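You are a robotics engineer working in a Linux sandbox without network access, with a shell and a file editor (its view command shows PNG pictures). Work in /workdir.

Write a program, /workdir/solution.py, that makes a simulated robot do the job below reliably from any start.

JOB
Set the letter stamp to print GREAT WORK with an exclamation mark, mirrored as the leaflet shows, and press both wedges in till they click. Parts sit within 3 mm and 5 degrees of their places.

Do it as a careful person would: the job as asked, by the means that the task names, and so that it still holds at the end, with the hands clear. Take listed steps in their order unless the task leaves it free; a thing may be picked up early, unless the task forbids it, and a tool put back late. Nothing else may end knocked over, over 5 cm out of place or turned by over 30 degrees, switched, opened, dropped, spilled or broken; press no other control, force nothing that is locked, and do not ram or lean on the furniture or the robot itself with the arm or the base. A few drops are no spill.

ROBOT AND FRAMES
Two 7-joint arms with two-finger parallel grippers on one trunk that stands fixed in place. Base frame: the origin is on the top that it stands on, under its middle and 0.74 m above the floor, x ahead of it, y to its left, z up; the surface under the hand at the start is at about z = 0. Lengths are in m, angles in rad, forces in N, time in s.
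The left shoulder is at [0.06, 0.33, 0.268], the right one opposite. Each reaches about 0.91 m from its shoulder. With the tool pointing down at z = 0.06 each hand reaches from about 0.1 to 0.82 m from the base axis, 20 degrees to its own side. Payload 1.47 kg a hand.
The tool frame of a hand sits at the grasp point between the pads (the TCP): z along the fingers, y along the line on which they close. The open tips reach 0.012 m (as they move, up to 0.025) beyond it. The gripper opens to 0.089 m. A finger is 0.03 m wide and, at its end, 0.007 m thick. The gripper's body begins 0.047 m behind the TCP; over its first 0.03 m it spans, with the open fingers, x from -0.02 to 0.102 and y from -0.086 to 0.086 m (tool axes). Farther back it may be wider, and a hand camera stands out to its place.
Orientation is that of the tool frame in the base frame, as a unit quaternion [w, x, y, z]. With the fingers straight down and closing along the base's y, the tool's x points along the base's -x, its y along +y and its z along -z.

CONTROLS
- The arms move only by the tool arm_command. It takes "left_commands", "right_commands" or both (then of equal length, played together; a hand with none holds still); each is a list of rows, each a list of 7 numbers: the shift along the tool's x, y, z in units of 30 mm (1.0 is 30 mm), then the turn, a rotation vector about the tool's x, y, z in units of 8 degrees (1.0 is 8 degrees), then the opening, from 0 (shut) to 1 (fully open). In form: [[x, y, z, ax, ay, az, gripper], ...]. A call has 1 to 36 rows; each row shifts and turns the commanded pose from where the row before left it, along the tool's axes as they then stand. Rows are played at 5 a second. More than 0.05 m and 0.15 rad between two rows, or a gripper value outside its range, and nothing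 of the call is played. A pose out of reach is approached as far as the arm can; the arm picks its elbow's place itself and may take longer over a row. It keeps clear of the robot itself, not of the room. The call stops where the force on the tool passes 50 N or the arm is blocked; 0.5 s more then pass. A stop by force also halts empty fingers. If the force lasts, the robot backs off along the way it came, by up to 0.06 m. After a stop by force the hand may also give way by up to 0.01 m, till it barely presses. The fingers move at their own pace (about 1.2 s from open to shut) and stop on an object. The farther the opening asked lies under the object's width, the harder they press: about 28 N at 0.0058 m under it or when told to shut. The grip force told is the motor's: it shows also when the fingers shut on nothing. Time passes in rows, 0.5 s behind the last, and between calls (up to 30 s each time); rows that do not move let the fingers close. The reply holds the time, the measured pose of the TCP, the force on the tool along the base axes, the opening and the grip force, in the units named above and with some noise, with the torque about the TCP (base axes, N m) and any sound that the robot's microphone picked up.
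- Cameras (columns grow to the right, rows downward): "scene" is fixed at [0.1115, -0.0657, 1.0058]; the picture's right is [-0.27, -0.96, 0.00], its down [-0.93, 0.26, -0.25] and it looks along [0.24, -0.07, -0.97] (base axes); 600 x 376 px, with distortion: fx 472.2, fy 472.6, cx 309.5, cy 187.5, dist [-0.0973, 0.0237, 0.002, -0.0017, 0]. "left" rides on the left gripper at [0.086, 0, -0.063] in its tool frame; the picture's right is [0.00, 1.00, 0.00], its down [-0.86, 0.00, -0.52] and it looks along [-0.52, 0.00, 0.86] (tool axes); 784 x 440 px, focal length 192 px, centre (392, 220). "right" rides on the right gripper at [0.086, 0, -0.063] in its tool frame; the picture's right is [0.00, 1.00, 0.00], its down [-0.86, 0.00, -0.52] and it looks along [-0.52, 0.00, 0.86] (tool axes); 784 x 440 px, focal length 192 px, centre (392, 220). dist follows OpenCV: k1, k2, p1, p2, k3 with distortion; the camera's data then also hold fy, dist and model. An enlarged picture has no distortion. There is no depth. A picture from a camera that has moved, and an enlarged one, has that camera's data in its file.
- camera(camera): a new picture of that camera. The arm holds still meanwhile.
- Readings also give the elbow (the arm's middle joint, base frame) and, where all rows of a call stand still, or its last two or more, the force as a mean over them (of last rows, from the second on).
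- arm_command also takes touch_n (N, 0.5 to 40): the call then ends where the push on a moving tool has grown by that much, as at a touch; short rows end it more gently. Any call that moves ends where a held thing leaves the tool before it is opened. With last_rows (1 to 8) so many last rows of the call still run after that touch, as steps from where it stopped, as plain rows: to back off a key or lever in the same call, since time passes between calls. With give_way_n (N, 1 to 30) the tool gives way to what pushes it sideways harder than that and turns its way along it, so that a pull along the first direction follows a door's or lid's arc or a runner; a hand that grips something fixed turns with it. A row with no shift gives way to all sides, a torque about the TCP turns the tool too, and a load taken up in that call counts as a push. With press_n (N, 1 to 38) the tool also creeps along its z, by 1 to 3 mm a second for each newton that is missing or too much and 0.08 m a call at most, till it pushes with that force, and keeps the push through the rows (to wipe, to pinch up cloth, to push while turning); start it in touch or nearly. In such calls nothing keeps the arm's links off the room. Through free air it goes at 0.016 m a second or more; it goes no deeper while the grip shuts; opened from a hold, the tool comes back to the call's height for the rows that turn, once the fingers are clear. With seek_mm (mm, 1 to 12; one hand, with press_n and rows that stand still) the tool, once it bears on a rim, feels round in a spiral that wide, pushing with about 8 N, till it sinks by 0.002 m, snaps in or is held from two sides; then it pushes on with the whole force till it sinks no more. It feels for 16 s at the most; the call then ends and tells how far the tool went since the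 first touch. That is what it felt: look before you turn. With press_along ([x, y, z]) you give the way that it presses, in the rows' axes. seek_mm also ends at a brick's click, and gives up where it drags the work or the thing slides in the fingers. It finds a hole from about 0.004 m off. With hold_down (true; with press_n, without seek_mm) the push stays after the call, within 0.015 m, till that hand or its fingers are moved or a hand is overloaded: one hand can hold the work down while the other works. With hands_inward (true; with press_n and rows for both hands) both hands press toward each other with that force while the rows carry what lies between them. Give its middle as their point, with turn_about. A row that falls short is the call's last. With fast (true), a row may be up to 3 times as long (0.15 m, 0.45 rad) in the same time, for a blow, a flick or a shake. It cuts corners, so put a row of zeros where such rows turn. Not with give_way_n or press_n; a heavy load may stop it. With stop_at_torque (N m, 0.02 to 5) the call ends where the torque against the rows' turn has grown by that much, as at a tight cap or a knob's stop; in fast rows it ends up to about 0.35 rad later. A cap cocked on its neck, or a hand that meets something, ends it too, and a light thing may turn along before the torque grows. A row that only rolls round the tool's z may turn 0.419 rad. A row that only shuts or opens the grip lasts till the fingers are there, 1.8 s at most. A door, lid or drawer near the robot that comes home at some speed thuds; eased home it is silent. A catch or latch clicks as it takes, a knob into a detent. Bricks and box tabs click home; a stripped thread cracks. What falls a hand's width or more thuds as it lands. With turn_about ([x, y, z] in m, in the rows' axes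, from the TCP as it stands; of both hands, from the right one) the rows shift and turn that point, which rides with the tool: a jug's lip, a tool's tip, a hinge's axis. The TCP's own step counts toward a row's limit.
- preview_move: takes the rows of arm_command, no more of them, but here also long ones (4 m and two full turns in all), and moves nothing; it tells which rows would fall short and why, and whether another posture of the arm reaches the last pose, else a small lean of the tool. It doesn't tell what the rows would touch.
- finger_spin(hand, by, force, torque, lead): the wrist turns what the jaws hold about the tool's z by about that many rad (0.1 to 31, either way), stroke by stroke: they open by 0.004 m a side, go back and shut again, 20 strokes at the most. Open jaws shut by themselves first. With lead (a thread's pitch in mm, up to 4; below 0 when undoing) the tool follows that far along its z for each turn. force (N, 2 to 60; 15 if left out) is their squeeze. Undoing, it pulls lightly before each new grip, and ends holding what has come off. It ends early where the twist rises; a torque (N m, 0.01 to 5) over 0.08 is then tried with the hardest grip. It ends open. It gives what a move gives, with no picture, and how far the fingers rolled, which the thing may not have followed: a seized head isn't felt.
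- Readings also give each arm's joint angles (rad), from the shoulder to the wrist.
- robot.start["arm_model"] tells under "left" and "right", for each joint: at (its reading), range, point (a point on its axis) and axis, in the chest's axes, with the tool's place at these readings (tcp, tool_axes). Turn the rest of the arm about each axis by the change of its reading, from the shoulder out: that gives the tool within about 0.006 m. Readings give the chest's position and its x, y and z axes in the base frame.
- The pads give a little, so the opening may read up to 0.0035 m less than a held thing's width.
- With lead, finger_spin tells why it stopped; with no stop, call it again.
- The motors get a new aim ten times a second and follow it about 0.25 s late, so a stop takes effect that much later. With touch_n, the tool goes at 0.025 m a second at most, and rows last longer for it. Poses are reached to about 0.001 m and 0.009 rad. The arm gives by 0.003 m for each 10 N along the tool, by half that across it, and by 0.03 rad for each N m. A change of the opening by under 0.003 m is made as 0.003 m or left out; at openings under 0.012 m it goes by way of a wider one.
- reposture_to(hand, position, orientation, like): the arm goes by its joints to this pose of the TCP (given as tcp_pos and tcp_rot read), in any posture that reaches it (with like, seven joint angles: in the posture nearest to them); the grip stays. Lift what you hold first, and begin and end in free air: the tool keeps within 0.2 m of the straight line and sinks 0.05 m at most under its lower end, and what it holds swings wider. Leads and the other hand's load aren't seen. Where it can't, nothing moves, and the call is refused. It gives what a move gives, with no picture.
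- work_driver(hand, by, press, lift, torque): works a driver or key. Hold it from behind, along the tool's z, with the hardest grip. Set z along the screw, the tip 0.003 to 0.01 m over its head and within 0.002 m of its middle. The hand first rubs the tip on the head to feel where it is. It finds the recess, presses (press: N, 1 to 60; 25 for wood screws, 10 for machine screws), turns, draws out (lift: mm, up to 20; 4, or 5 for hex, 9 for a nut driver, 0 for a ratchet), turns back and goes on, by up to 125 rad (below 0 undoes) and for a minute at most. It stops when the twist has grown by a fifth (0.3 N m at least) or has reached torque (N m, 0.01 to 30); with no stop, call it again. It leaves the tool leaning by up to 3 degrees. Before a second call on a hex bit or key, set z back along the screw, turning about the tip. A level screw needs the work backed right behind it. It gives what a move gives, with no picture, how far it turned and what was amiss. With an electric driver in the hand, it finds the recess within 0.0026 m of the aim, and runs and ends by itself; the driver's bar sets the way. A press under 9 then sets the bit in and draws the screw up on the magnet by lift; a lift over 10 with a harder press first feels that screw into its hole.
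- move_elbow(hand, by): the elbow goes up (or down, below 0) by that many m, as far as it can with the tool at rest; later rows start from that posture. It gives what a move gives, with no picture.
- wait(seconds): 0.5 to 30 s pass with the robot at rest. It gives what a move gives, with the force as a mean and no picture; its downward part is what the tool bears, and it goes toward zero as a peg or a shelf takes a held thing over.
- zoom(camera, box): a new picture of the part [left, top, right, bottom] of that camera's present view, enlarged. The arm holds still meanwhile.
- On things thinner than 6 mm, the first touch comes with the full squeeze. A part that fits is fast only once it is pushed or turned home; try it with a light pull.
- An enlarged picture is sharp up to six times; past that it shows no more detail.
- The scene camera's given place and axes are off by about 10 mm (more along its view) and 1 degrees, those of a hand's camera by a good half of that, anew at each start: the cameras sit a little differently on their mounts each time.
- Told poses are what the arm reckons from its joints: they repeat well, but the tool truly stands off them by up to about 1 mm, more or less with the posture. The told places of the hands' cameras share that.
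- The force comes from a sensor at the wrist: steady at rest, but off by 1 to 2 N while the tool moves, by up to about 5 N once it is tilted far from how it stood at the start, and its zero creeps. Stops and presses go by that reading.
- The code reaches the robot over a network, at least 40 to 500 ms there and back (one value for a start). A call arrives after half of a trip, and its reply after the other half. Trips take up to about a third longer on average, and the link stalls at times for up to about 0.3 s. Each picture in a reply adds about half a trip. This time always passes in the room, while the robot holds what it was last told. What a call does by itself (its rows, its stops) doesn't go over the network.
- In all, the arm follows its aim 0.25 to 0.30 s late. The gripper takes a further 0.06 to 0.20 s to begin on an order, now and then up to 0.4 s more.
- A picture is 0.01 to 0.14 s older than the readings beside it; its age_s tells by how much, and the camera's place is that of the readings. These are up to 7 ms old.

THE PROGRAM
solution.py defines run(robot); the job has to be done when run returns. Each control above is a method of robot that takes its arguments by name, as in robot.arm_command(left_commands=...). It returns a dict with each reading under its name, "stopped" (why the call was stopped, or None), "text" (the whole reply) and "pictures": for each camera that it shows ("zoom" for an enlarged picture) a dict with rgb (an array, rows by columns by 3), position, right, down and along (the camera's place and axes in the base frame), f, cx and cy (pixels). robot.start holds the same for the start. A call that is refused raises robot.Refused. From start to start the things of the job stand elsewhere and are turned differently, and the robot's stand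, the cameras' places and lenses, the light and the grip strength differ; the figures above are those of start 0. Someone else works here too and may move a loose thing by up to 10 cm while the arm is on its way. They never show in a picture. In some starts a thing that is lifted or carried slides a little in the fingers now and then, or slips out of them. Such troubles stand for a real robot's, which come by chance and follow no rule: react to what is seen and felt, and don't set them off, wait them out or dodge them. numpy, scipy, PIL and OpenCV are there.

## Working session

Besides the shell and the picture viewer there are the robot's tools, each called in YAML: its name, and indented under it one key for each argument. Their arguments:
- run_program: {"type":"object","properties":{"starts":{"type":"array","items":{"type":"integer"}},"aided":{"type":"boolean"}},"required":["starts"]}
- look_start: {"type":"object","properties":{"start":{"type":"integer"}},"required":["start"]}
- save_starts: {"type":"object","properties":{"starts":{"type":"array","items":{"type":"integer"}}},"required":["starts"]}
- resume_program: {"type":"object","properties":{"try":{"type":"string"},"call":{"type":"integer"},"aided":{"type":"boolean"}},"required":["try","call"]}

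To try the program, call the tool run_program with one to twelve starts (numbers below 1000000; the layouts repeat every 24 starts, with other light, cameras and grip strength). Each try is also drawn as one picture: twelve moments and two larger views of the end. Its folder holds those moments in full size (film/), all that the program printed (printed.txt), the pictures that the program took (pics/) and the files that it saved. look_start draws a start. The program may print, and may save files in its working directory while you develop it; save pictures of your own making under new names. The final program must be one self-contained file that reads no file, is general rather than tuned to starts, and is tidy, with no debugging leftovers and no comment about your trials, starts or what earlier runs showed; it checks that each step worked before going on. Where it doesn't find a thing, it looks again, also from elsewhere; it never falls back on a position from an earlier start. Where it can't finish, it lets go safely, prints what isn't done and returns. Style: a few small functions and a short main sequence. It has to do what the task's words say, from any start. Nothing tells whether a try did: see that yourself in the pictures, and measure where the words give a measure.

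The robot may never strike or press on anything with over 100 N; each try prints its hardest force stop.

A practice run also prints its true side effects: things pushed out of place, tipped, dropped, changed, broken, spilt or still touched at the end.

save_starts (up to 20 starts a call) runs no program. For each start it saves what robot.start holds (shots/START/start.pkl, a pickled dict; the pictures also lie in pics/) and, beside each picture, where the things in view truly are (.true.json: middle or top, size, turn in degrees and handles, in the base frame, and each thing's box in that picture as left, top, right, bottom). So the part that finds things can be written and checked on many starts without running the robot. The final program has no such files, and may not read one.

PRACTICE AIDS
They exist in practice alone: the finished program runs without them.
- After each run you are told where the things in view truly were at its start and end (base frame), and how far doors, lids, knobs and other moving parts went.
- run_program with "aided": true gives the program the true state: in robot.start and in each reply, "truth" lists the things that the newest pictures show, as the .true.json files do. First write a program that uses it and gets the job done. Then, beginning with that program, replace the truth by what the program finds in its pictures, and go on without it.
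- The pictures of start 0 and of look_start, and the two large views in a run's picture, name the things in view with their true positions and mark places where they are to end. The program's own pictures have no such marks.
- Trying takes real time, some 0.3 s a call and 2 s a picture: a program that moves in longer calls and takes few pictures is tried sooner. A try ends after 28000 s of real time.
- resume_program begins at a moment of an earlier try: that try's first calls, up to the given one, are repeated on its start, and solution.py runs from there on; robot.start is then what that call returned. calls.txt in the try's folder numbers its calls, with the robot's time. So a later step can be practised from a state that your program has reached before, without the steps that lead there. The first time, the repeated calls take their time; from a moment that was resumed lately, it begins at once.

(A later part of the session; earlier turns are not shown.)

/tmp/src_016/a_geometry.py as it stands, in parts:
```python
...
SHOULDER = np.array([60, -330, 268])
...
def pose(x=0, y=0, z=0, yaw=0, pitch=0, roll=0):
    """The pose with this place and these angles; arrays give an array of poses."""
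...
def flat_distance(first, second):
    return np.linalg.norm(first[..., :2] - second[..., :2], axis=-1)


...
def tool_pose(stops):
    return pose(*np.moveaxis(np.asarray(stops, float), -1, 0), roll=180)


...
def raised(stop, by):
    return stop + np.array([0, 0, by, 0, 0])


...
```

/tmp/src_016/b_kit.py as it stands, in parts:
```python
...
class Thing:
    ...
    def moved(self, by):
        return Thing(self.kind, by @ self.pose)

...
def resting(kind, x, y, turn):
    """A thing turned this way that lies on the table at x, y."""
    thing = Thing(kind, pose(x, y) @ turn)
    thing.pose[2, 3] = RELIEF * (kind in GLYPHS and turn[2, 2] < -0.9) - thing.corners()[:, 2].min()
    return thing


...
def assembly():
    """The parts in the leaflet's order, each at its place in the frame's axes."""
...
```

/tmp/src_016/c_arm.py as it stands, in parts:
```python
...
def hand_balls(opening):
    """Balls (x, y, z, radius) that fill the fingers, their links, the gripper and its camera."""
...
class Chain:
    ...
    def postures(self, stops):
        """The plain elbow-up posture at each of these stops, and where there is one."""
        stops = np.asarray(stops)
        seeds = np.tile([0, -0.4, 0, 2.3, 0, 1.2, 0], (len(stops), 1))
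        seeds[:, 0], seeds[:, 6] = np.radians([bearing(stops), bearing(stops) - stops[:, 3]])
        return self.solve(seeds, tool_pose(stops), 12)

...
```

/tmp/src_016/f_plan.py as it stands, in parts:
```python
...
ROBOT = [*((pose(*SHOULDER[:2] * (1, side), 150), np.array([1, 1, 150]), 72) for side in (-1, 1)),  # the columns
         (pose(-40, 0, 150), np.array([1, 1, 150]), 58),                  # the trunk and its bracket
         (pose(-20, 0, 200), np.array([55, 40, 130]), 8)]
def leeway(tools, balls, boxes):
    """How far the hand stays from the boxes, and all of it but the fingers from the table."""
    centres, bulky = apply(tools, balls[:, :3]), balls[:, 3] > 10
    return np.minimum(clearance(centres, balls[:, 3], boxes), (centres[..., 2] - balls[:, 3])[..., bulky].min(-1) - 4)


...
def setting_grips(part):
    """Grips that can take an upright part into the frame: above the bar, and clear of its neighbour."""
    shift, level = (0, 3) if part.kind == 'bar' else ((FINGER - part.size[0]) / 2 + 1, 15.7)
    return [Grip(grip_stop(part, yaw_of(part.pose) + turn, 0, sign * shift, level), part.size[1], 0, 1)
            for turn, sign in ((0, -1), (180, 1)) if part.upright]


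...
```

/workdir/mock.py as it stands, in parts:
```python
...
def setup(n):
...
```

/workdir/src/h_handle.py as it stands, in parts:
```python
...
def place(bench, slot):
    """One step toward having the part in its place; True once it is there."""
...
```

run_program:
  starts: [12,13,14,15,16,17,18,19,20,21,22,23]
  aided: false

```text
start 12: the program ran to its end; ended at 763 s after 500 calls; force stops 0; side effects: none; picture: runs/017_start12/film.png
truly, at the start (base frame, m): line bar middle [0.397, -0.181, 0.007], turned 60.0 degrees; letter g block middle [0.292, -0.201, 0.014], turned -169.0 degrees; letter r block middle [0.36, 0.031, 0.014], turned 44.0 degrees; letter e block middle [0.095, -0.08, 0.014], turned -50.0 degrees; letter a block middle [0.169, -0.305, 0.014], turned 20.0 degrees; letter t block middle [0.404, 0.176, 0.014], turned -39.0 degrees; letter w block middle [0.125, 0.173, 0.014], turned 26.0 degrees; letter o block middle [0.297, 0.095, 0.014], turned 137.0 degrees; letter r block middle [0.1, -0.142, 0.014], turned 77.0 degrees; letter k block middle [0.157, -0.161, 0.014], turned 119.0 degrees; exclamation mark block middle [0.147, -0.045, 0.014], turned 73.0 degrees; locking wedge middle [0.239, 0.086, 0.007], turned -116.0 degrees; locking wedge middle [0.32, -0.265, 0.007], turned 62.0 degrees; letter stamp leaflet middle [0.566, -0.077, 0.133], turned -90.0 degrees; letter frame middle [0.285, -0.06, 0.012], turned -90.0 degrees
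truly, at the end (base frame, m): line bar middle [0.285, -0.059, 0.019], turned -90.0 degrees; letter g block middle [0.306, -0.11, 0.026], turned -90.0 degrees; letter r block middle [0.305, -0.087, 0.026], turned -90.0 degrees; letter e block middle [0.305, -0.067, 0.026], turned -90.0 degrees; letter a block middle [0.305, -0.045, 0.026], turned -90.0 degrees; letter t block middle [0.306, -0.022, 0.026], turned -90.0 degrees; letter w block middle [0.264, -0.108, 0.026], turned -90.0 degrees; letter o block middle [0.264, -0.083, 0.026], turned 90.0 degrees; letter r block middle [0.264, -0.061, 0.026], turned -91.0 degrees; letter k block middle [0.264, -0.039, 0.026], turned -90.0 degrees; exclamation mark block middle [0.264, -0.019, 0.026], turned -90.0 degrees; locking wedge middle [0.305, -0.004, 0.024], turned 90.0 degrees; locking wedge middle [0.264, -0.004, 0.024], turned 90.0 degrees; letter frame middle [0.285, -0.06, 0.012], turned -90.0 degrees; letter stamp leaflet middle [0.566, -0.077, 0.133], turned -90.0 degrees; roller frame middle [0.29, 0.58, 0.068], turned -90.0 degrees
Trying again: the R slipped out.
Trying again: the K slipped out.

start 13: the program ran to its end; ended at 1375 s after 862 calls; force stops 0; side effects: none; picture: runs/017_start13/film.png
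truly, at the start (base frame, m): line bar middle [0.393, -0.491, 0.007], turned -114.0 degrees; letter g block middle [0.239, -0.68, 0.014], turned 77.0 degrees; letter r block middle [0.217, -0.192, 0.014], turned -177.0 degrees; letter e block middle [0.264, -0.568, 0.014], turned -113.0 degrees; letter a block middle [0.309, -0.572, 0.014], turned -9.0 degrees; letter t block middle [0.369, -0.256, 0.014], turned 57.0 degrees; letter w block middle [0.289, -0.157, 0.014], turned -143.0 degrees; letter o block middle [0.447, -0.14, 0.014], turned -26.0 degrees; letter r block middle [0.364, -0.609, 0.014], turned 135.0 degrees; letter k block middle [0.293, -0.675, 0.014], turned 149.0 degrees; exclamation mark block middle [0.117, -0.496, 0.014], turned -47.0 degrees; locking wedge middle [0.103, -0.581, 0.007], turned 9.0 degrees; wooden grip middle [0.395, 0.055, 0.048], turned -90.0 degrees; yellow ink roller middle [0.32, 0.055, 0.01], turned -90.0 degrees; knurled nut middle [0.415, 0.135, 0.006], turned -90.0 degrees; green ink roller middle [0.35, 0.12, 0.01], turned -90.0 degrees
truly, at the end (base frame, m): line bar middle [0.285, -0.36, 0.019], turned -90.0 degrees; letter g block middle [0.305, -0.411, 0.026], turned -90.0 degrees; letter r block middle [0.305, -0.388, 0.026], turned -90.0 degrees; letter e block middle [0.305, -0.368, 0.026], turned -90.0 degrees; letter a block middle [0.305, -0.345, 0.026], turned -90.0 degrees; letter t block middle [0.305, -0.322, 0.026], turned -91.0 degrees; letter w block middle [0.36, -0.148, 0.014], turned -150.0 degrees; letter o block middle [0.447, -0.14, 0.014], turned -26.0 degrees; letter r block middle [0.364, -0.609, 0.014], turned 135.0 degrees; letter k block middle [0.293, -0.675, 0.014], turned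 149.0 degrees; exclamation mark block middle [0.117, -0.496, 0.014], turned -47.0 degrees; locking wedge middle [0.116, -0.093, 0.007], turned -165.0 degrees; locking wedge middle [0.103, -0.581, 0.007], turned 9.0 degrees; wooden grip middle [0.395, 0.055, 0.048], turned -90.0 degrees; yellow ink roller middle [0.32, 0.055, 0.01], turned -90.0 degrees; letter frame middle [0.285, -0.36, 0.012], turned -90.0 degrees
Trying again: the R slipped out.
Trying again: the fingers did not get hold of the E.
Trying again: the W could not be taken to the frame.
Trying again: the W could not be taken to the frame.
Trying again: the W could not be taken to the frame.
Trying again: the W could not be taken to the frame.
Trying again: the W could not be taken to the frame.
Trying again: the W could not be taken to the frame.
Trying again: the W could not be taken to the frame.
Trying again: the W could not be taken to the frame.
Trying again: the W could not be taken to the frame.
Trying again: the W could not be taken to the frame.
Trying again: the W could not be taken to the frame.
Trying again: the W could not be taken to the frame.
Trying again: the W could not be taken to the frame.
Trying again: the W could not be taken to the frame.
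Trying again: the W could not be taken to the frame.
Trying again: the W could not be taken to the frame.
Trying again: the W could not be taken to the frame.
Trying again: the W could not be taken to the frame.
Trying again: the W could not be taken to the frame.
Trying again: the W could not be taken to the frame.
Trying again: the W could not be taken to the frame.
Trying again: the W could not be taken to the frame.
Trying again: the W could not be taken to the frame.
Trying again: the W could not be taken to the frame.
Trying again: the W could not be taken to the frame.
Trying again: the W could not be taken to the frame.
Trying again: the W slipped out.
Trying again: the W could not be taken to the frame.
Trying again: the W could not be taken to the frame.
Trying again: the W could not be taken to the frame.
Trying again: the W could not be taken to the frame.
Stopped: the W could not be set. Not set: W, O, R, K, !, wedge, wedge.

start 14: the program ran to its end; ended at 667 s after 436 calls; force stops 0; side effects: none; picture: runs/017_start14/film.png
truly, at the start (base frame, m): line bar middle [0.36, -0.332, 0.007], turned -54.0 degrees; letter g block middle [0.388, 0.044, 0.014], turned -14.0 degrees; letter r block middle [0.429, -0.018, 0.014], turned 41.0 degrees; letter e block middle [0.213, -0.071, 0.014], turned -61.0 degrees; letter a block middle [0.168, -0.1, 0.014], turned 80.0 degrees; letter t block middle [0.299, 0.052, 0.014], turned -131.0 degrees; letter w block middle [0.485, -0.062, 0.014], turned 21.0 degrees; letter o block middle [0.442, 0.053, 0.014], turned 97.0 degrees; letter r block middle [0.136, -0.23, 0.014], turned -173.0 degrees; letter k block middle [0.492, -0.389, 0.014], turned 142.0 degrees; exclamation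 mark block middle [0.385, 0.101, 0.014], turned -84.0 degrees; locking wedge middle [0.314, 0.132, 0.007], turned 24.0 degrees; locking wedge middle [0.217, -0.252, 0.007], turned -38.0 degrees; letter frame middle [0.335, -0.11, 0.012], turned -90.0 degrees; letter stamp leaflet middle [0.623, -0.112, 0.133], turned -90.0 degrees; wooden grip middle [0.445, 0.305, 0.048], turned -90.0 degrees
truly, at the end (base frame, m): line bar middle [0.335, -0.109, 0.019], turned -90.0 degrees; letter g block middle [0.356, -0.16, 0.026], turned -90.0 degrees; letter r block middle [0.356, -0.137, 0.026], turned -90.0 degrees; letter e block middle [0.356, -0.117, 0.026], turned -90.0 degrees; letter a block middle [0.355, -0.096, 0.026], turned -90.0 degrees; letter t block middle [0.356, -0.073, 0.026], turned -90.0 degrees; letter w block middle [0.315, -0.158, 0.026], turned -91.0 degrees; letter o block middle [0.314, -0.132, 0.026], turned 89.0 degrees; letter r block middle [0.314, -0.109, 0.026], turned -90.0 degrees; letter k block middle [0.314, -0.088, 0.026], turned -90.0 degrees; exclamation mark block middle [0.314, -0.069, 0.026], turned -90.0 degrees; locking wedge middle [0.314, -0.054, 0.024], turned 90.0 degrees; locking wedge middle [0.356, -0.054, 0.024], turned 90.0 degrees; letter frame middle [0.335, -0.11, 0.012], turned -90.0 degrees; letter stamp leaflet middle [0.623, -0.112, 0.133], turned -90.0 degrees; roller frame middle [0.34, 0.53, 0.068], turned -90.0 degrees
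Trying again: the fingers did not get hold of the E.

start 15: the program ran to its end; ended at 648 s after 437 calls; force stops 0; side effects: none; picture: runs/017_start15/film.png
truly, at the start (base frame, m): line bar middle [0.386, -0.125, 0.007], turned -66.0 degrees; letter g block middle [0.233, -0.325, 0.014], turned 119.0 degrees; letter r block middle [0.308, -0.236, 0.014], turned -8.0 degrees; letter e block middle [0.048, -0.205, 0.014], turned -80.0 degrees; letter a block middle [0.185, 0.19, 0.014], turned 157.0 degrees; letter t block middle [0.116, 0.128, 0.014], turned 127.0 degrees; letter w block middle [0.274, 0.109, 0.014], turned 25.0 degrees; letter o block middle [0.186, 0.028, 0.014], turned 102.0 degrees; letter r block middle [0.331, -0.303, 0.014], turned -82.0 degrees; letter k block middle [0.152, -0.05, 0.014], turned -49.0 degrees; exclamation mark block middle [0.102, -0.131, 0.014], turned -79.0 degrees; locking wedge middle [0.163, -0.123, 0.007], turned -11.0 degrees; locking wedge middle [0.276, -0.39, 0.007], turned 125.0 degrees; letter stamp leaflet middle [0.556, -0.04, 0.133], turned -88.0 degrees; letter frame middle [0.285, -0.06, 0.012], turned -90.0 degrees
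truly, at the end (base frame, m): line bar middle [0.285, -0.06, 0.019], turned 90.0 degrees; letter g block middle [0.306, -0.11, 0.026], turned -90.0 degrees; letter r block middle [0.306, -0.087, 0.026], turned -90.0 degrees; letter e block middle [0.306, -0.067, 0.026], turned -90.0 degrees; letter a block middle [0.306, -0.046, 0.026], turned -90.0 degrees; letter t block middle [0.305, -0.022, 0.026], turned -90.0 degrees; letter w block middle [0.264, -0.107, 0.026], turned -90.0 degrees; letter o block middle [0.264, -0.082, 0.026], turned -91.0 degrees; letter r block middle [0.264, -0.059, 0.026], turned -90.0 degrees; letter k block middle [0.264, -0.038, 0.026], turned -90.0 degrees; exclamation mark block middle [0.264, -0.019, 0.026], turned -91.0 degrees; locking wedge middle [0.306, -0.005, 0.024], turned 90.0 degrees; locking wedge middle [0.264, -0.005, 0.024], turned 90.0 degrees; letter frame middle [0.285, -0.06, 0.012], turned -90.0 degrees; letter stamp leaflet middle [0.556, -0.04, 0.133], turned -88.0 degrees; roller frame middle [0.29, 0.58, 0.068], turned -90.0 degrees
Trying again: the wedge lies otherwise than expected.

start 16: the program ran to its end; ended at 738 s after 450 calls; force stops 0; side effects: none; picture: runs/017_start16/film.png
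truly, at the start (base frame, m): line bar middle [0.453, -0.035, 0.007], turned 60.0 degrees; letter g block middle [0.471, -0.242, 0.014], turned -95.0 degrees; letter r block middle [0.369, 0.141, 0.014], turned 63.0 degrees; letter e block middle [0.38, -0.424, 0.014], turned 29.0 degrees; letter a block middle [0.464, -0.186, 0.014], turned -171.0 degrees; letter t block middle [0.218, -0.091, 0.014], turned -6.0 degrees; letter w block middle [0.346, -0.348, 0.014], turned 166.0 degrees; letter o block middle [0.361, -0.291, 0.014], turned 88.0 degrees; letter r block middle [0.573, -0.4, 0.014], turned -12.0 degrees; letter k block middle [0.168, -0.287, 0.014], turned 145.0 degrees; exclamation mark block middle [0.225, -0.236, 0.014], turned -160.0 degrees; locking wedge middle [0.251, -0.01, 0.007], turned 104.0 degrees; locking wedge middle [0.424, -0.261, 0.007], turned 14.0 degrees; letter stamp leaflet middle [0.609, -0.11, 0.133], turned -90.0 degrees; letter frame middle [0.335, -0.11, 0.012], turned -90.0 degrees; wooden grip middle [0.445, 0.305, 0.048], turned -90.0 degrees
truly, at the end (base frame, m): line bar middle [0.335, -0.11, 0.019], turned 90.0 degrees; letter g block middle [0.356, -0.16, 0.026], turned -90.0 degrees; letter r block middle [0.356, -0.137, 0.026], turned -90.0 degrees; letter e block middle [0.356, -0.117, 0.026], turned -90.0 degrees; letter a block middle [0.356, -0.095, 0.026], turned -90.0 degrees; letter t block middle [0.356, -0.072, 0.026], turned -91.0 degrees; letter w block middle [0.315, -0.158, 0.026], turned -90.0 degrees; letter o block middle [0.314, -0.132, 0.026], turned -90.0 degrees; letter r block middle [0.314, -0.11, 0.026], turned -90.0 degrees; letter k block middle [0.315, -0.088, 0.026], turned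 -90.0 degrees; exclamation mark block middle [0.315, -0.069, 0.026], turned -90.0 degrees; locking wedge middle [0.356, -0.055, 0.024], turned 90.0 degrees; locking wedge middle [0.314, -0.055, 0.024], turned 90.0 degrees; letter frame middle [0.335, -0.11, 0.012], turned -90.0 degrees; letter stamp leaflet middle [0.609, -0.11, 0.133], turned -90.0 degrees; roller frame middle [0.34, 0.53, 0.068], turned -90.0 degrees
Trying again: the E slipped out.

start 17: the program ran to its end; ended at 785 s after 445 calls; force stops 0; side effects: none; picture: runs/017_start17/film.png
truly, at the start (base frame, m): line bar middle [0.452, -0.174, 0.007], turned 82.0 degrees; letter g block middle [0.514, -0.42, 0.014], turned 155.0 degrees; letter r block middle [0.133, -0.046, 0.014], turned -41.0 degrees; letter e block middle [0.452, -0.069, 0.014], turned 41.0 degrees; letter a block middle [0.193, -0.024, 0.014], turned 74.0 degrees; letter t block middle [0.242, -0.069, 0.014], turned -128.0 degrees; letter w block middle [0.366, -0.323, 0.014], turned 24.0 degrees; letter o block middle [0.3, 0.097, 0.014], turned -60.0 degrees; letter r block middle [0.493, -0.337, 0.014], turned -89.0 degrees; letter k block middle [0.212, -0.136, 0.014], turned 48.0 degrees; exclamation mark block middle [0.258, -0.239, 0.014], turned 112.0 degrees; locking wedge middle [0.412, 0.222, 0.007], turned -142.0 degrees; locking wedge middle [0.2, -0.21, 0.007], turned -29.0 degrees; letter stamp leaflet middle [0.615, -0.094, 0.133], turned -92.0 degrees; letter frame middle [0.335, -0.11, 0.012], turned -90.0 degrees; wooden grip middle [0.445, 0.305, 0.048], turned -90.0 degrees
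truly, at the end (base frame, m): line bar middle [0.334, -0.111, 0.019], turned -91.0 degrees; letter g block middle [0.354, -0.161, 0.026], turned -91.0 degrees; letter r block middle [0.354, -0.139, 0.026], turned -90.0 degrees; letter e block middle [0.355, -0.119, 0.026], turned -90.0 degrees; letter a block middle [0.355, -0.097, 0.026], turned -90.0 degrees; letter t block middle [0.355, -0.073, 0.026], turned -91.0 degrees; letter w block middle [0.312, -0.159, 0.026], turned -91.0 degrees; letter o block middle [0.313, -0.133, 0.026], turned 89.0 degrees; letter r block middle [0.314, -0.111, 0.026], turned -91.0 degrees; letter k block middle [0.313, -0.09, 0.026], turned -91.0 degrees; exclamation mark block middle [0.314, -0.071, 0.026], turned -91.0 degrees; locking wedge middle [0.314, -0.055, 0.024], turned 90.0 degrees; locking wedge middle [0.355, -0.055, 0.024], turned 89.0 degrees; letter frame middle [0.334, -0.11, 0.012], turned -91.0 degrees; letter stamp leaflet middle [0.615, -0.094, 0.133], turned -92.0 degrees; roller frame middle [0.34, 0.53, 0.068], turned -90.0 degrees
Trying again: the fingers did not get hold of the wedge.

start 18: the program ran to its end; ended at 941 s after 501 calls; force stops 0; side effects: none; picture: runs/017_start18/film.png
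truly, at the start (base frame, m): line bar middle [0.443, -0.26, 0.007], turned 101.0 degrees; letter g block middle [0.305, -0.402, 0.014], turned -5.0 degrees; letter r block middle [0.389, 0.103, 0.014], turned 113.0 degrees; letter e block middle [0.237, -0.041, 0.014], turned 14.0 degrees; letter a block middle [0.256, 0.071, 0.014], turned -70.0 degrees; letter t block middle [0.164, -0.046, 0.014], turned 87.0 degrees; letter w block middle [0.217, -0.268, 0.014], turned 148.0 degrees; letter o block middle [0.464, -0.048, 0.014], turned 168.0 degrees; letter r block middle [0.361, -0.408, 0.014], turned 4.0 degrees; letter k block middle [0.213, -0.09, 0.014], turned 30.0 degrees; exclamation mark block middle [0.327, 0.122, 0.014], turned 89.0 degrees; locking wedge middle [0.208, -0.2, 0.007], turned 174.0 degrees; locking wedge middle [0.211, -0.139, 0.007], turned 33.0 degrees; letter stamp leaflet middle [0.609, -0.11, 0.133], turned -90.0 degrees; letter frame middle [0.335, -0.11, 0.012], turned -90.0 degrees; wooden grip middle [0.445, 0.305, 0.048], turned -90.0 degrees
truly, at the end (base frame, m): line bar middle [0.335, -0.11, 0.019], turned 90.0 degrees; letter g block middle [0.356, -0.16, 0.026], turned -90.0 degrees; letter r block middle [0.355, -0.138, 0.026], turned -90.0 degrees; letter e block middle [0.356, -0.118, 0.026], turned -90.0 degrees; letter a block middle [0.355, -0.096, 0.026], turned -90.0 degrees; letter t block middle [0.355, -0.074, 0.026], turned -90.0 degrees; letter w block middle [0.314, -0.159, 0.026], turned -90.0 degrees; letter o block middle [0.314, -0.133, 0.026], turned 90.0 degrees; letter r block middle [0.314, -0.11, 0.026], turned -90.0 degrees; letter k block middle [0.314, -0.088, 0.026], turned -90.0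 degrees; exclamation mark block middle [0.314, -0.069, 0.026], turned -90.0 degrees; locking wedge middle [0.314, -0.054, 0.024], turned -90.0 degrees; locking wedge middle [0.355, -0.054, 0.024], turned 90.0 degrees; letter frame middle [0.335, -0.11, 0.012], turned -90.0 degrees; letter stamp leaflet middle [0.609, -0.11, 0.133], turned -90.0 degrees; roller frame middle [0.34, 0.53, 0.068], turned -90.0 degrees
Trying again: the G slipped out.
Trying again: the fingers did not get hold of the G.
Trying again: the wedge is not where it was.
Trying again: the wedge is not where it was.
Trying again: the wedge slipped out.

start 19: the program ran to its end; ended at 653 s after 433 calls; force stops 0; side effects: none; picture: runs/017_start19/film.png
truly, at the start (base frame, m): line bar middle [0.462, -0.056, 0.007], turned 72.0 degrees; letter g block middle [0.187, -0.389, 0.014], turned 20.0 degrees; letter r block middle [0.231, 0.02, 0.014], turned -91.0 degrees; letter e block middle [0.268, -0.31, 0.014], turned 108.0 degrees; letter a block middle [0.439, 0.157, 0.014], turned -21.0 degrees; letter t block middle [0.369, 0.034, 0.014], turned -68.0 degrees; letter w block middle [0.43, -0.174, 0.014], turned -151.0 degrees; letter o block middle [0.181, 0.004, 0.014], turned -129.0 degrees; letter r block middle [0.202, -0.045, 0.014], turned -97.0 degrees; letter k block middle [0.483, -0.254, 0.014], turned 171.0 degrees; exclamation mark block middle [0.23, -0.123, 0.014], turned 114.0 degrees; locking wedge middle [0.415, 0.073, 0.007], turned -149.0 degrees; locking wedge middle [0.415, -0.247, 0.007], turned -21.0 degrees; letter stamp leaflet middle [0.611, -0.146, 0.133], turned -90.0 degrees; letter frame middle [0.335, -0.11, 0.012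], turned -90.0 degrees; wooden grip middle [0.445, 0.305, 0.048], turned -90.0 degrees
truly, at the end (base frame, m): line bar middle [0.335, -0.11, 0.019], turned 90.0 degrees; letter g block middle [0.356, -0.16, 0.026], turned -90.0 degrees; letter r block middle [0.315, -0.111, 0.026], turned -90.0 degrees; letter e block middle [0.356, -0.117, 0.026], turned -89.0 degrees; letter a block middle [0.356, -0.095, 0.026], turned -90.0 degrees; letter t block middle [0.356, -0.073, 0.026], turned -90.0 degrees; letter w block middle [0.314, -0.159, 0.026], turned -90.0 degrees; letter o block middle [0.314, -0.133, 0.026], turned 90.0 degrees; letter r block middle [0.356, -0.138, 0.026], turned -90.0 degrees; letter k block middle [0.315, -0.09, 0.026], turned -90.0 degrees; exclamation mark block middle [0.314, -0.07, 0.026], turned -89.0 degrees; locking wedge middle [0.314, -0.055, 0.024], turned 90.0 degrees; locking wedge middle [0.356, -0.055, 0.024], turned 90.0 degrees; letter frame middle [0.335, -0.11, 0.012], turned -90.0 degrees; letter stamp leaflet middle [0.611, -0.146, 0.133], turned -90.0 degrees; roller frame middle [0.34, 0.53, 0.068], turned -90.0 degrees
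Trying again: the fingers did not get hold of the G.

start 20: the program ran to its end; ended at 704 s after 437 calls; force stops 0; side effects: none; picture: runs/017_start20/film.png
truly, at the start (base frame, m): line bar middle [0.403, -0.017, 0.007], turned -101.0 degrees; letter g block middle [0.335, -0.265, 0.014], turned -10.0 degrees; letter r block middle [0.395, -0.118, 0.014], turned 78.0 degrees; letter e block middle [0.183, -0.024, 0.014], turned 102.0 degrees; letter a block middle [0.384, 0.151, 0.014], turned 36.0 degrees; letter t block middle [0.122, 0.096, 0.014], turned 143.0 degrees; letter w block middle [0.366, -0.19, 0.014], turned -20.0 degrees; letter o block middle [0.22, 0.142, 0.014], turned -101.0 degrees; letter r block middle [0.157, -0.12, 0.014], turned -166.0 degrees; letter k block middle [0.165, -0.241, 0.014], turned 121.0 degrees; exclamation mark block middle [0.179, 0.059, 0.014], turned 162.0 degrees; locking wedge middle [0.309, 0.208, 0.007], turned 82.0 degrees; locking wedge middle [0.222, -0.221, 0.007], turned -1.0 degrees; letter stamp leaflet middle [0.556, -0.085, 0.133], turned -94.0 degrees; letter frame middle [0.285, -0.06, 0.012], turned -90.0 degrees; wooden grip middle [0.395, 0.355, 0.048], turned -90.0 degrees
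truly, at the end (base frame, m): line bar middle [0.285, -0.06, 0.019], turned 90.0 degrees; letter g block middle [0.306, -0.109, 0.026], turned -91.0 degrees; letter r block middle [0.306, -0.086, 0.026], turned -90.0 degrees; letter e block middle [0.306, -0.066, 0.026], turned -90.0 degrees; letter a block middle [0.306, -0.044, 0.026], turned -90.0 degrees; letter t block middle [0.306, -0.022, 0.026], turned -90.0 degrees; letter w block middle [0.264, -0.109, 0.026], turned -90.0 degrees; letter o block middle [0.264, -0.083, 0.026], turned -90.0 degrees; letter r block middle [0.264, -0.061, 0.026], turned -90.0 degrees; letter k block middle [0.264, -0.038, 0.026], turned -90.0 degrees; exclamation mark block middle [0.264, -0.019, 0.026], turned -90.0 degrees; locking wedge middle [0.264, -0.004, 0.024], turned 90.0 degrees; locking wedge middle [0.306, -0.004, 0.024], turned 90.0 degrees; letter frame middle [0.285, -0.06, 0.012], turned -90.0 degrees; letter stamp leaflet middle [0.556, -0.085, 0.133], turned -94.0 degrees; roller frame middle [0.29, 0.58, 0.068], turned -90.0 degrees
Trying again: the fingers did not get hold of the R.

start 21: the program ran to its end; ended at 723 s after 511 calls; force stops 0; side effects: none; picture: runs/017_start21/film.png
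truly, at the start (base frame, m): line bar middle [0.145, -0.066, 0.007], turned 44.0 degrees; letter g block middle [0.181, -0.16, 0.014], turned 7.0 degrees; letter r block middle [0.459, -0.169, 0.014], turned 36.0 degrees; letter e block middle [0.208, -0.249, 0.014], turned -16.0 degrees; letter a block middle [0.465, 0.03, 0.014], turned -19.0 degrees; letter t block middle [0.279, 0.119, 0.014], turned -91.0 degrees; letter w block middle [0.344, -0.398, 0.014], turned -157.0 degrees; letter o block middle [0.414, 0.117, 0.014], turned 59.0 degrees; letter r block middle [0.235, -0.125, 0.014], turned 115.0 degrees; letter k block middle [0.424, -0.257, 0.014], turned -93.0 degrees; exclamation mark block middle [0.241, -0.057, 0.014], turned -29.0 degrees; locking wedge middle [0.234, 0.092, 0.007], turned -170.0 degrees; locking wedge middle [0.267, -0.403, 0.007], turned -84.0 degrees; letter stamp leaflet middle [0.621, -0.074, 0.133], turned -90.0 degrees; letter frame middle [0.335, -0.11, 0.012], turned -90.0 degrees; wooden grip middle [0.445, 0.305, 0.048], turned -90.0 degrees
truly, at the end (base frame, m): line bar middle [0.335, -0.11, 0.019], turned -90.0 degrees; letter g block middle [0.355, -0.16, 0.026], turned -90.0 degrees; letter r block middle [0.314, -0.11, 0.026], turned -90.0 degrees; letter e block middle [0.355, -0.117, 0.026], turned -90.0 degrees; letter a block middle [0.356, -0.096, 0.026], turned -90.0 degrees; letter t block middle [0.356, -0.073, 0.026], turned -90.0 degrees; letter w block middle [0.314, -0.159, 0.026], turned -90.0 degrees; letter o block middle [0.314, -0.133, 0.026], turned 90.0 degrees; letter r block middle [0.355, -0.137, 0.026], turned -90.0 degrees; letter k block middle [0.314, -0.088, 0.026], turned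 -90.0 degrees; exclamation mark block middle [0.314, -0.069, 0.026], turned -90.0 degrees; locking wedge middle [0.356, -0.055, 0.024], turned 90.0 degrees; locking wedge middle [0.314, -0.055, 0.024], turned 90.0 degrees; letter frame middle [0.335, -0.11, 0.012], turned -90.0 degrees; letter stamp leaflet middle [0.621, -0.074, 0.133], turned -90.0 degrees; roller frame middle [0.34, 0.53, 0.068], turned -90.0 degrees
Trying again: the bar slipped out.
Trying again: the bar slipped out.

start 22: the program ran to its end; ended at 743 s after 445 calls; force stops 0; side effects: none; picture: runs/017_start22/film.png
truly, at the start (base frame, m): line bar middle [0.474, -0.023, 0.007], turned -80.0 degrees; letter g block middle [0.425, -0.365, 0.014], turned 142.0 degrees; letter r block middle [0.219, 0.054, 0.014], turned 177.0 degrees; letter e block middle [0.345, -0.402, 0.014], turned 149.0 degrees; letter a block middle [0.446, 0.148, 0.014], turned 180.0 degrees; letter t block middle [0.363, 0.092, 0.014], turned 51.0 degrees; letter w block middle [0.219, -0.021, 0.014], turned -17.0 degrees; letter o block middle [0.324, 0.174, 0.014], turned 77.0 degrees; letter r block middle [0.212, -0.275, 0.014], turned -173.0 degrees; letter k block middle [0.234, -0.143, 0.014], turned 2.0 degrees; exclamation mark block middle [0.323, 0.117, 0.014], turned 176.0 degrees; locking wedge middle [0.249, -0.198, 0.007], turned -7.0 degrees; locking wedge middle [0.434, -0.256, 0.007], turned -80.0 degrees; letter stamp leaflet middle [0.609, -0.11, 0.133], turned -90.0 degrees; letter frame middle [0.335, -0.11, 0.012], turned -90.0 degrees; wooden grip middle [0.445, 0.305, 0.048], turned -90.0 degrees
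truly, at the end (base frame, m): line bar middle [0.335, -0.11, 0.019], turned -90.0 degrees; letter g block middle [0.355, -0.159, 0.026], turned -90.0 degrees; letter r block middle [0.355, -0.136, 0.026], turned -90.0 degrees; letter e block middle [0.355, -0.116, 0.026], turned -90.0 degrees; letter a block middle [0.356, -0.095, 0.026], turned -90.0 degrees; letter t block middle [0.356, -0.072, 0.026], turned -91.0 degrees; letter w block middle [0.314, -0.157, 0.026], turned -91.0 degrees; letter o block middle [0.314, -0.132, 0.026], turned 90.0 degrees; letter r block middle [0.314, -0.11, 0.026], turned -90.0 degrees; letter k block middle [0.314, -0.088, 0.026], turned -90.0 degrees; exclamation mark block middle [0.314, -0.069, 0.026], turned -89.0 degrees; locking wedge middle [0.356, -0.054, 0.024], turned 90.0 degrees; locking wedge middle [0.314, -0.054, 0.024], turned 90.0 degrees; letter frame middle [0.335, -0.11, 0.012], turned -90.0 degrees; letter stamp leaflet middle [0.609, -0.11, 0.133], turned -90.0 degrees; roller frame middle [0.34, 0.53, 0.068], turned -90.0 degrees
Trying again: the fingers did not get hold of the G.

start 23: the program ran to its end; ended at 730 s after 416 calls; force stops 0; side effects: none; picture: runs/017_start23/film.png
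truly, at the start (base frame, m): line bar middle [0.451, -0.334, 0.007], turned -124.0 degrees; letter g block middle [0.421, -0.445, 0.014], turned 134.0 degrees; letter r block middle [0.459, -0.239, 0.014], turned -13.0 degrees; letter e block middle [0.376, -0.451, 0.014], turned -89.0 degrees; letter a block middle [0.215, -0.38, 0.014], turned 110.0 degrees; letter t block middle [0.421, 0.065, 0.014], turned -88.0 degrees; letter w block middle [0.416, -0.093, 0.014], turned 133.0 degrees; letter o block middle [0.359, -0.102, 0.014], turned 78.0 degrees; letter r block middle [0.442, -0.559, 0.014], turned -78.0 degrees; letter k block middle [0.478, -0.469, 0.014], turned -81.0 degrees; exclamation mark block middle [0.278, -0.1, 0.014], turned -28.0 degrees; locking wedge middle [0.372, 0.019, 0.007], turned 13.0 degrees; locking wedge middle [0.194, -0.299, 0.007], turned 50.0 degrees; wooden grip middle [0.445, 0.155, 0.048], turned -90.0 degrees; yellow ink roller middle [0.37, 0.155, 0.01], turned -90.0 degrees; letter stamp leaflet middle [0.614, -0.241, 0.133], turned -89.0 degrees
truly, at the end (base frame, m): line bar middle [0.335, -0.259, 0.019], turned 90.0 degrees; letter g block middle [0.355, -0.311, 0.026], turned -90.0 degrees; letter r block middle [0.355, -0.288, 0.026], turned -90.0 degrees; letter e block middle [0.356, -0.267, 0.026], turned -90.0 degrees; letter a block middle [0.356, -0.245, 0.026], turned -90.0 degrees; letter t block middle [0.355, -0.222, 0.026], turned -90.0 degrees; letter w block middle [0.314, -0.308, 0.026], turned -90.0 degrees; letter o block middle [0.314, -0.282, 0.026], turned 90.0 degrees; letter r block middle [0.314, -0.26, 0.026], turned -90.0 degrees; letter k block middle [0.314, -0.238, 0.026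], turned -90.0 degrees; exclamation mark block middle [0.314, -0.219, 0.026], turned -90.0 degrees; locking wedge middle [0.314, -0.204, 0.024], turned 90.0 degrees; locking wedge middle [0.356, -0.204, 0.024], turned 90.0 degrees; letter frame middle [0.335, -0.26, 0.012], turned -90.0 degrees; letter stamp leaflet middle [0.614, -0.241, 0.133], turned -89.0 degrees; wooden grip middle [0.445, 0.155, 0.048], turned -90.0 degrees
```

View /workdir/runs/017_start13/film.png

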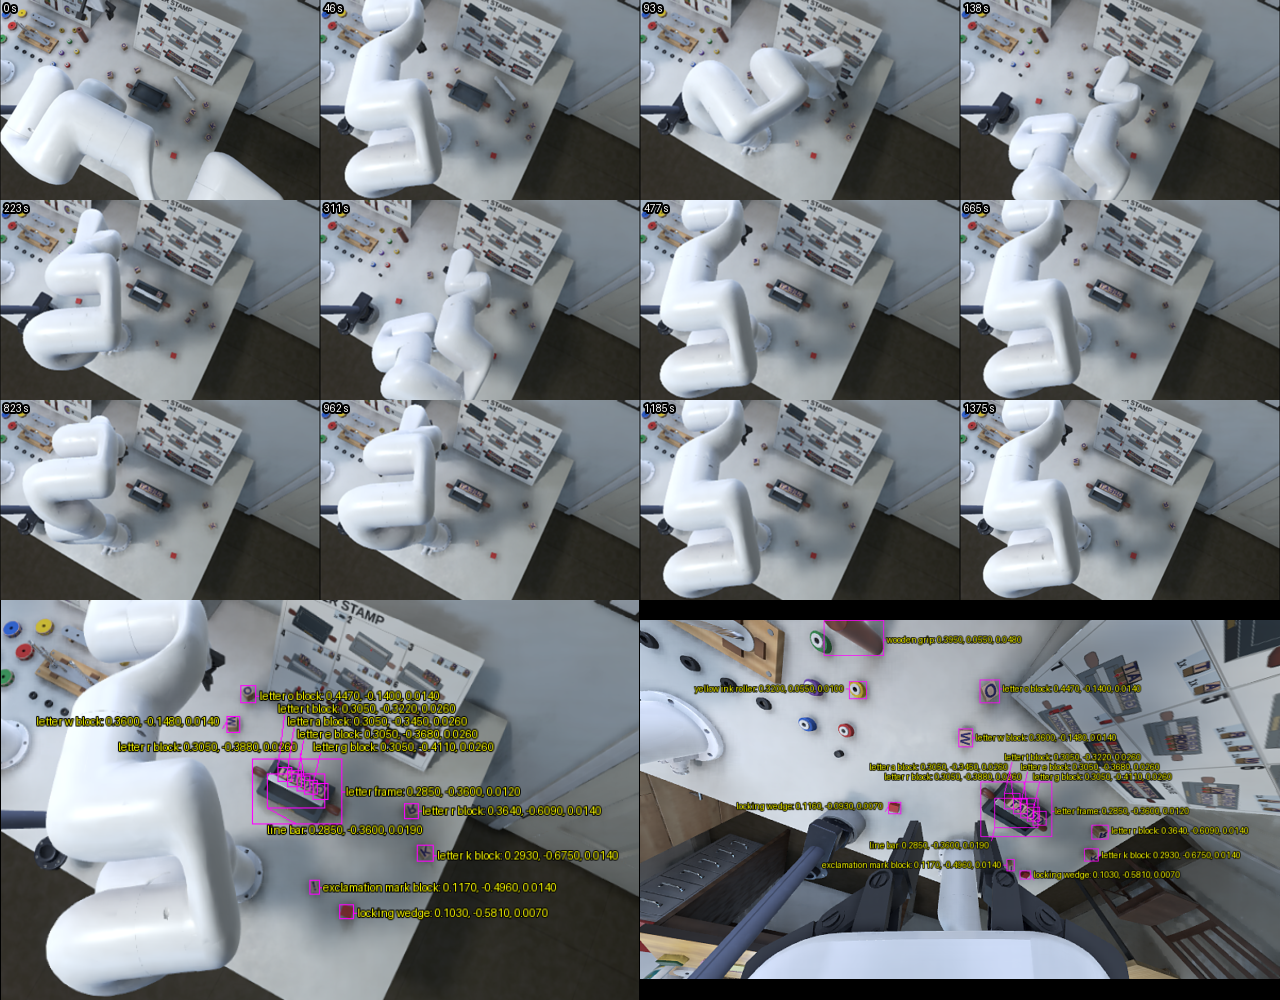

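```bash
cd /workdir; ls runs/017_start13 | head; sed -n 225,330p runs/017_start13/calls.txt | cut -c1-150 | tr '\n' ';'; sed -n 30,60p mock.py; cat truth.py; ls shots
```

```text
calls.txt
film
film.png
pics
printed.txt
solution.py
225 389.3 s arm_command;226 391.4 s arm_command;227 392.9 s arm_command;228 394.4 s arm_command;229 395.8 s arm_command;230 396.2 s zoom;231 396.7 s preview_move;232 399.0 s arm_command;233 400.1 s reposture_to;234 400.5 s preview_move;235 403.9 s arm_command;236 404.2 s zoom;237 406.3 s arm_command;238 408.6 s arm_command;239 410.7 s arm_command;240 412.2 s arm_command;241 412.7 s preview_move;242 414.8 s arm_command;243 416.7 s arm_command;244 419.1 s arm_command;245 420.6 s arm_command;246 422.2 s arm_command;247 423.7 s arm_command;248 424.1 s preview_move;249 426.4 s arm_command;250 427.8 s reposture_to;251 428.1 s preview_move;252 430.2 s arm_command;253 430.6 s zoom;254 432.7 s arm_command;255 435.0 s arm_command;256 436.9 s arm_command;257 438.5 s arm_command;258 439.0 s preview_move;259 440.5 s arm_command;260 442.4 s arm_command;261 444.9 s arm_command;262 446.2 s arm_command;263 447.9 s arm_command;264 449.4 s arm_command;265 449.7 s preview_move;266 451.9 s arm_command;267 453.1 s reposture_to;268 453.4 s preview_move;269 455.6 s arm_command;270 456.0 s zoom;271 458.1 s arm_command;272 460.4 s arm_command;273 462.2 s arm_command;274 463.7 s arm_command;275 464.2 s preview_move;276 465.7 s arm_command;277 467.6 s arm_command;278 470.2 s arm_command;279 471.5 s arm_command;280 473.2 s arm_command;281 474.7 s arm_command;282 475.1 s preview_move;283 477.4 s arm_command;284 478.5 s reposture_to;285 478.9 s preview_move;286 480.9 s arm_command;287 481.3 s zoom;288 483.6 s arm_command;289 485.9 s arm_command;290 487.7 s arm_command;291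 489.2 s arm_command;292 489.7 s preview_move;293 491.2 s arm_command;294 493.1 s arm_command;295 495.4 s arm_command;296 496.6 s arm_command;297 498.3 s arm_command;298 499.8 s arm_command;299 500.1 s preview_move;300 502.4 s arm_command;301 503.5 s reposture_to;302 503.9 s preview_move;303 505.9 s arm_command;304 506.3 s zoom;305 508.6 s arm_command;306 510.9 s arm_command;307 512.8 s arm_command;308 514.3 s arm_command;309 514.8 s preview_move;310 516.3 s arm_command;311 518.2 s arm_command;312 520.7 s arm_command;313 522.0 s arm_command;314 523.6 s arm_command;315 525.1 s arm_command;316 525.5 s preview_move;317 527.8 s arm_command;318 528.9 s reposture_to;319 529.3 s preview_move;320 531.4 s arm_command;321 531.7 s zoom;322 534.0 s arm_command;323 536.3 s arm_command;324 538.2 s arm_command;325 539.7 s arm_command;326 540.3 s preview_move;327 541.8 s arm_command;328 543.7 s arm_command;329 546.2 s arm_command;330 547.5 s arm_command;_lg=let_go
def let_go(b,play):
    if play==PLAY: LOG.append(f'>{b.arm.aim[:2].round()}{b.arm.aim[4]:+.0f}')
    r=_lg(b,play); b.arm.robot.obj=0; return r
def setup(n):
    R=Fake(n); b=Bench(R); T=things(n)
    for t in T:
        x,y,z=np.array(t['centre'])*1000; nm=t['name']
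        if nm=='letter frame': b.frame=resting('frame',x,y,pose(yaw=t['yaw']))
        elif nm=='letter stamp leaflet': b.leaflet=pose(x-94,y,0,-90)
        elif nm=='line bar': b.loose.append(resting('bar',x,y,pose(yaw=t['yaw'])))
        elif nm=='locking wedge': b.loose.append(resting('wedge',x,y,pose(yaw=t['yaw']+180)@pose(pitch=90)))
        elif nm=='exclamation mark block': b.loose.append(resting('!',x,y,pose(yaw=t['yaw'])))
        elif nm.startswith('letter') and nm.endswith('block'): b.loose.append(resting(nm.split()[1].upper(),x,y,pose(yaw=t['yaw'])))
    if b.frame is None: b.frame=resting('frame',*{5:(335,-310),11:(335,-260)}[n],pose(yaw=-90))
    if b.leaflet is None: b.leaflet=pose(518,-346,0,-92)
    b.area=np.array([(TABLE[0, 0], b.frame.place[1] - RIGHT), b.frame.place[:2] + (BACK, LEFT)]); b.arm.jump([300,-150,300,0,0]); return R,b
if __name__=='__main__':
  for n in map(int,sys.argv[1:]):
    R,b=setup(n); LOG=[]; t0=time.time(); miss=b.missing()
    for k in miss: b.wanted.remove([w for w in b.wanted if w.kind==k][0])
    try:
        for slot in list(b.wanted): install(b,slot); b.wanted.remove(slot)
    except Trouble as e: print('FAIL',e)
    print(n,'missing',miss,' '.join(LOG),'bad',R.bad,'t',round(R.t),'cpu',round(time.time()-t0))
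import json,pickle,numpy as np
def things(s):
    T={}
    for c in ('scene','left','right'):
        for t in json.load(open(f'/workdir/shots/{s}/pics/000_{c}.true.json'))['things']: T[(t['name'],tuple(t['centre']))]=t
    return list(T.values())
0
1
10
11
2
3
4
5
6
7
8
9
```

save_starts:
  starts: [12,13,14,15,16,17,18,19,20,21,22,23]

```text
shots/12: start.pkl, pics/000_scene.true.json, pics/000_right.true.json, pics/000_left.true.json
shots/13: start.pkl, pics/000_scene.true.json, pics/000_right.true.json, pics/000_left.true.json
shots/14: start.pkl, pics/000_scene.true.json, pics/000_right.true.json, pics/000_left.true.json
shots/15: start.pkl, pics/000_scene.true.json, pics/000_right.true.json, pics/000_left.true.json
shots/16: start.pkl, pics/000_scene.true.json, pics/000_right.true.json, pics/000_left.true.json
shots/17: start.pkl, pics/000_scene.true.json, pics/000_right.true.json, pics/000_left.true.json
shots/18: start.pkl, pics/000_scene.true.json, pics/000_right.true.json, pics/000_left.true.json
shots/19: start.pkl, pics/000_scene.true.json, pics/000_right.true.json, pics/000_left.true.json
shots/20: start.pkl, pics/000_scene.true.json, pics/000_right.true.json, pics/000_left.true.json
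shots/21: start.pkl, pics/000_scene.true.json, pics/000_right.true.json, pics/000_left.true.json
shots/22: start.pkl, pics/000_scene.true.json, pics/000_right.true.json, pics/000_left.true.json
shots/23: start.pkl, pics/000_scene.true.json, pics/000_right.true.json, pics/000_left.true.json
```

```bash
cd /workdir && cat > t32.py <<'E'
from mock import *
R,b=setup(0)
ch=b.arm.chain
print('low',ch.low,'high',ch.high)
for fx,fy in ((285,-360),(285,-310),(285,-260),(235,-330)):
    b.frame=resting('frame',fx,fy,pose(yaw=-90))
    print(fx,fy)
    for slot in assembly()[1:]:
        part=slot.moved(b.frame.pose); out=[]
        for g in setting_grips(part):
            for dz in (0,38):
                st=raised(g.stop,dz); q,ok=ch.postures([st]); 
                out.append(f'{st[3]:+.0f} z{st[2]:.0f} {ok[0]:d} q4 {q[0,3]:.2f} lee {leeway(tool_pose(st),hand_balls(24),ROBOT):.0f}')
        print('  ',slot.kind,part.place.round(),'r %.0f'%flat_distance(part.place,SHOULDER),' | '.join(out))
    if fy==-310: break
E
python3 t32.py
```

```text
low [-3.1 -2.  -3.1 -0.1 -3.1 -1.7 -3.1] high [3.1 2.1 3.1 3.2 3.1 3.1 3.1]
285 -360
   G [ 306. -410.   24.] r 258 -90 z41 1 q4 3.00 lee 46 | -90 z79 1 q4 2.97 lee 84 | +90 z41 1 q4 3.00 lee 46 | +90 z79 1 q4 2.97 lee 84
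   R [ 306. -388.   24.] r 252 -90 z41 1 q4 3.02 lee 46 | -90 z79 1 q4 2.99 lee 84 | +90 z41 1 q4 3.02 lee 46 | +90 z79 1 q4 2.99 lee 84
   E [ 306. -367.   24.] r 248 -90 z41 1 q4 3.03 lee 46 | -90 z79 1 q4 3.00 lee 84 | +90 z41 1 q4 3.03 lee 46 | +90 z79 1 q4 3.00 lee 84
   A [ 306. -345.   24.] r 246 -90 z41 1 q4 3.03 lee 46 | -90 z79 1 q4 3.01 lee 84 | +90 z41 1 q4 3.03 lee 46 | +90 z79 1 q4 3.01 lee 84
   T [ 306. -322.   24.] r 246 -90 z41 1 q4 3.03 lee 46 | -90 z79 1 q4 3.01 lee 84 | +90 z41 1 q4 3.03 lee 46 | +90 z79 1 q4 3.01 lee 84
   W [ 264. -408.   24.] r 219 -90 z41 0 q4 3.13 lee 46 | -90 z79 1 q4 3.09 lee 84 | +90 z41 0 q4 3.13 lee 46 | +90 z79 1 q4 3.09 lee 84
   O [ 264. -383.   24.] r 211 -90 z41 0 q4 3.15 lee 46 | -90 z79 0 q4 3.12 lee 82 | +90 z41 0 q4 3.15 lee 46 | +90 z79 0 q4 3.12 lee 82
   R [ 264. -360.   24.] r 207 -90 z41 0 q4 3.17 lee 46 | -90 z79 0 q4 3.13 lee 79 | +90 z41 0 q4 3.17 lee 46 | +90 z79 0 q4 3.13 lee 79
   K [ 264. -338.   24.] r 205 -90 z41 0 q4 3.17 lee 46 | -90 z79 0 q4 3.14 lee 77 | +90 z41 0 q4 3.17 lee 46 | +90 z79 0 q4 3.14 lee 77
   ! [ 264. -319.   24.] r 205 -90 z41 0 q4 3.17 lee 46 | -90 z79 0 q4 3.13 lee 78 | +90 z41 0 q4 3.17 lee 46 | +90 z79 0 q4 3.13 lee 78
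   wedge [ 306. -304.   24.] r 247 -90 z41 1 q4 3.03 lee 46 | -90 z79 1 q4 3.00 lee 84 | +90 z41 1 q4 3.03 lee 46 | +90 z79 1 q4 3.00 lee 84
   wedge [ 264. -304.   24.] r 206 -90 z41 0 q4 3.16 lee 46 | -90 z79 0 q4 3.13 lee 80 | +90 z41 0 q4 3.16 lee 46 | +90 z79 0 q4 3.13 lee 80
285 -310
   G [ 306. -360.   24.] r 247 -90 z41 1 q4 3.03 lee 46 | -90 z79 1 q4 3.00 lee 84 | +90 z41 1 q4 3.03 lee 46 | +90 z79 1 q4 3.00 lee 84
   R [ 306. -338.   24.] r 246 -90 z41 1 q4 3.03 lee 46 | -90 z79 1 q4 3.01 lee 84 | +90 z41 1 q4 3.03 lee 46 | +90 z79 1 q4 3.01 lee 84
   E [ 306. -317.   24.] r 246 -90 z41 1 q4 3.03 lee 46 | -90 z79 1 q4 3.00 lee 84 | +90 z41 1 q4 3.03 lee 46 | +90 z79 1 q4 3.00 lee 84
   A [ 306. -295.   24.] r 248 -90 z41 1 q4 3.02 lee 46 | -90 z79 1 q4 3.00 lee 84 | +90 z41 1 q4 3.02 lee 46 | +90 z79 1 q4 3.00 lee 84
   T [ 306. -272.   24.] r 252 -90 z41 1 q4 3.01 lee 46 | -90 z79 1 q4 2.98 lee 84 | +90 z41 1 q4 3.01 lee 46 | +90 z79 1 q4 2.98 lee 84
   W [ 264. -358.   24.] r 206 -90 z41 0 q4 3.17 lee 46 | -90 z79 0 q4 3.13 lee 79 | +90 z41 0 q4 3.17 lee 46 | +90 z79 0 q4 3.13 lee 79
   O [ 264. -333.   24.] r 204 -90 z41 0 q4 3.17 lee 46 | -90 z79 0 q4 3.14 lee 77 | +90 z41 0 q4 3.17 lee 46 | +90 z79 0 q4 3.14 lee 77
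   R [ 264. -310.   24.] r 205 -90 z41 0 q4 3.17 lee 46 | -90 z79 0 q4 3.13 lee 79 | +90 z41 0 q4 3.17 lee 46 | +90 z79 0 q4 3.13 lee 79
   K [ 264. -288.   24.] r 209 -90 z41 0 q4 3.16 lee 46 | -90 z79 0 q4 3.12 lee 82 | +90 z41 0 q4 3.16 lee 46 | +90 z79 0 q4 3.12 lee 82
   ! [ 264. -269.   24.] r 213 -90 z41 0 q4 3.13 lee 46 | -90 z79 1 q4 3.10 lee 84 | +90 z41 0 q4 3.13 lee 46 | +90 z79 1 q4 3.10 lee 84
   wedge [ 306. -254.   24.] r 257 -90 z41 1 q4 2.99 lee 46 | -90 z79 1 q4 2.96 lee 84 | +90 z41 1 q4 2.99 lee 46 | +90 z79 1 q4 2.96 lee 84
   wedge [ 264. -254.   24.] r 218 -90 z41 0 q4 3.12 lee 46 | -90 z79 1 q4 3.08 lee 84 | +90 z41 0 q4 3.12 lee 46 | +90 z79 1 q4 3.08 lee 84
```

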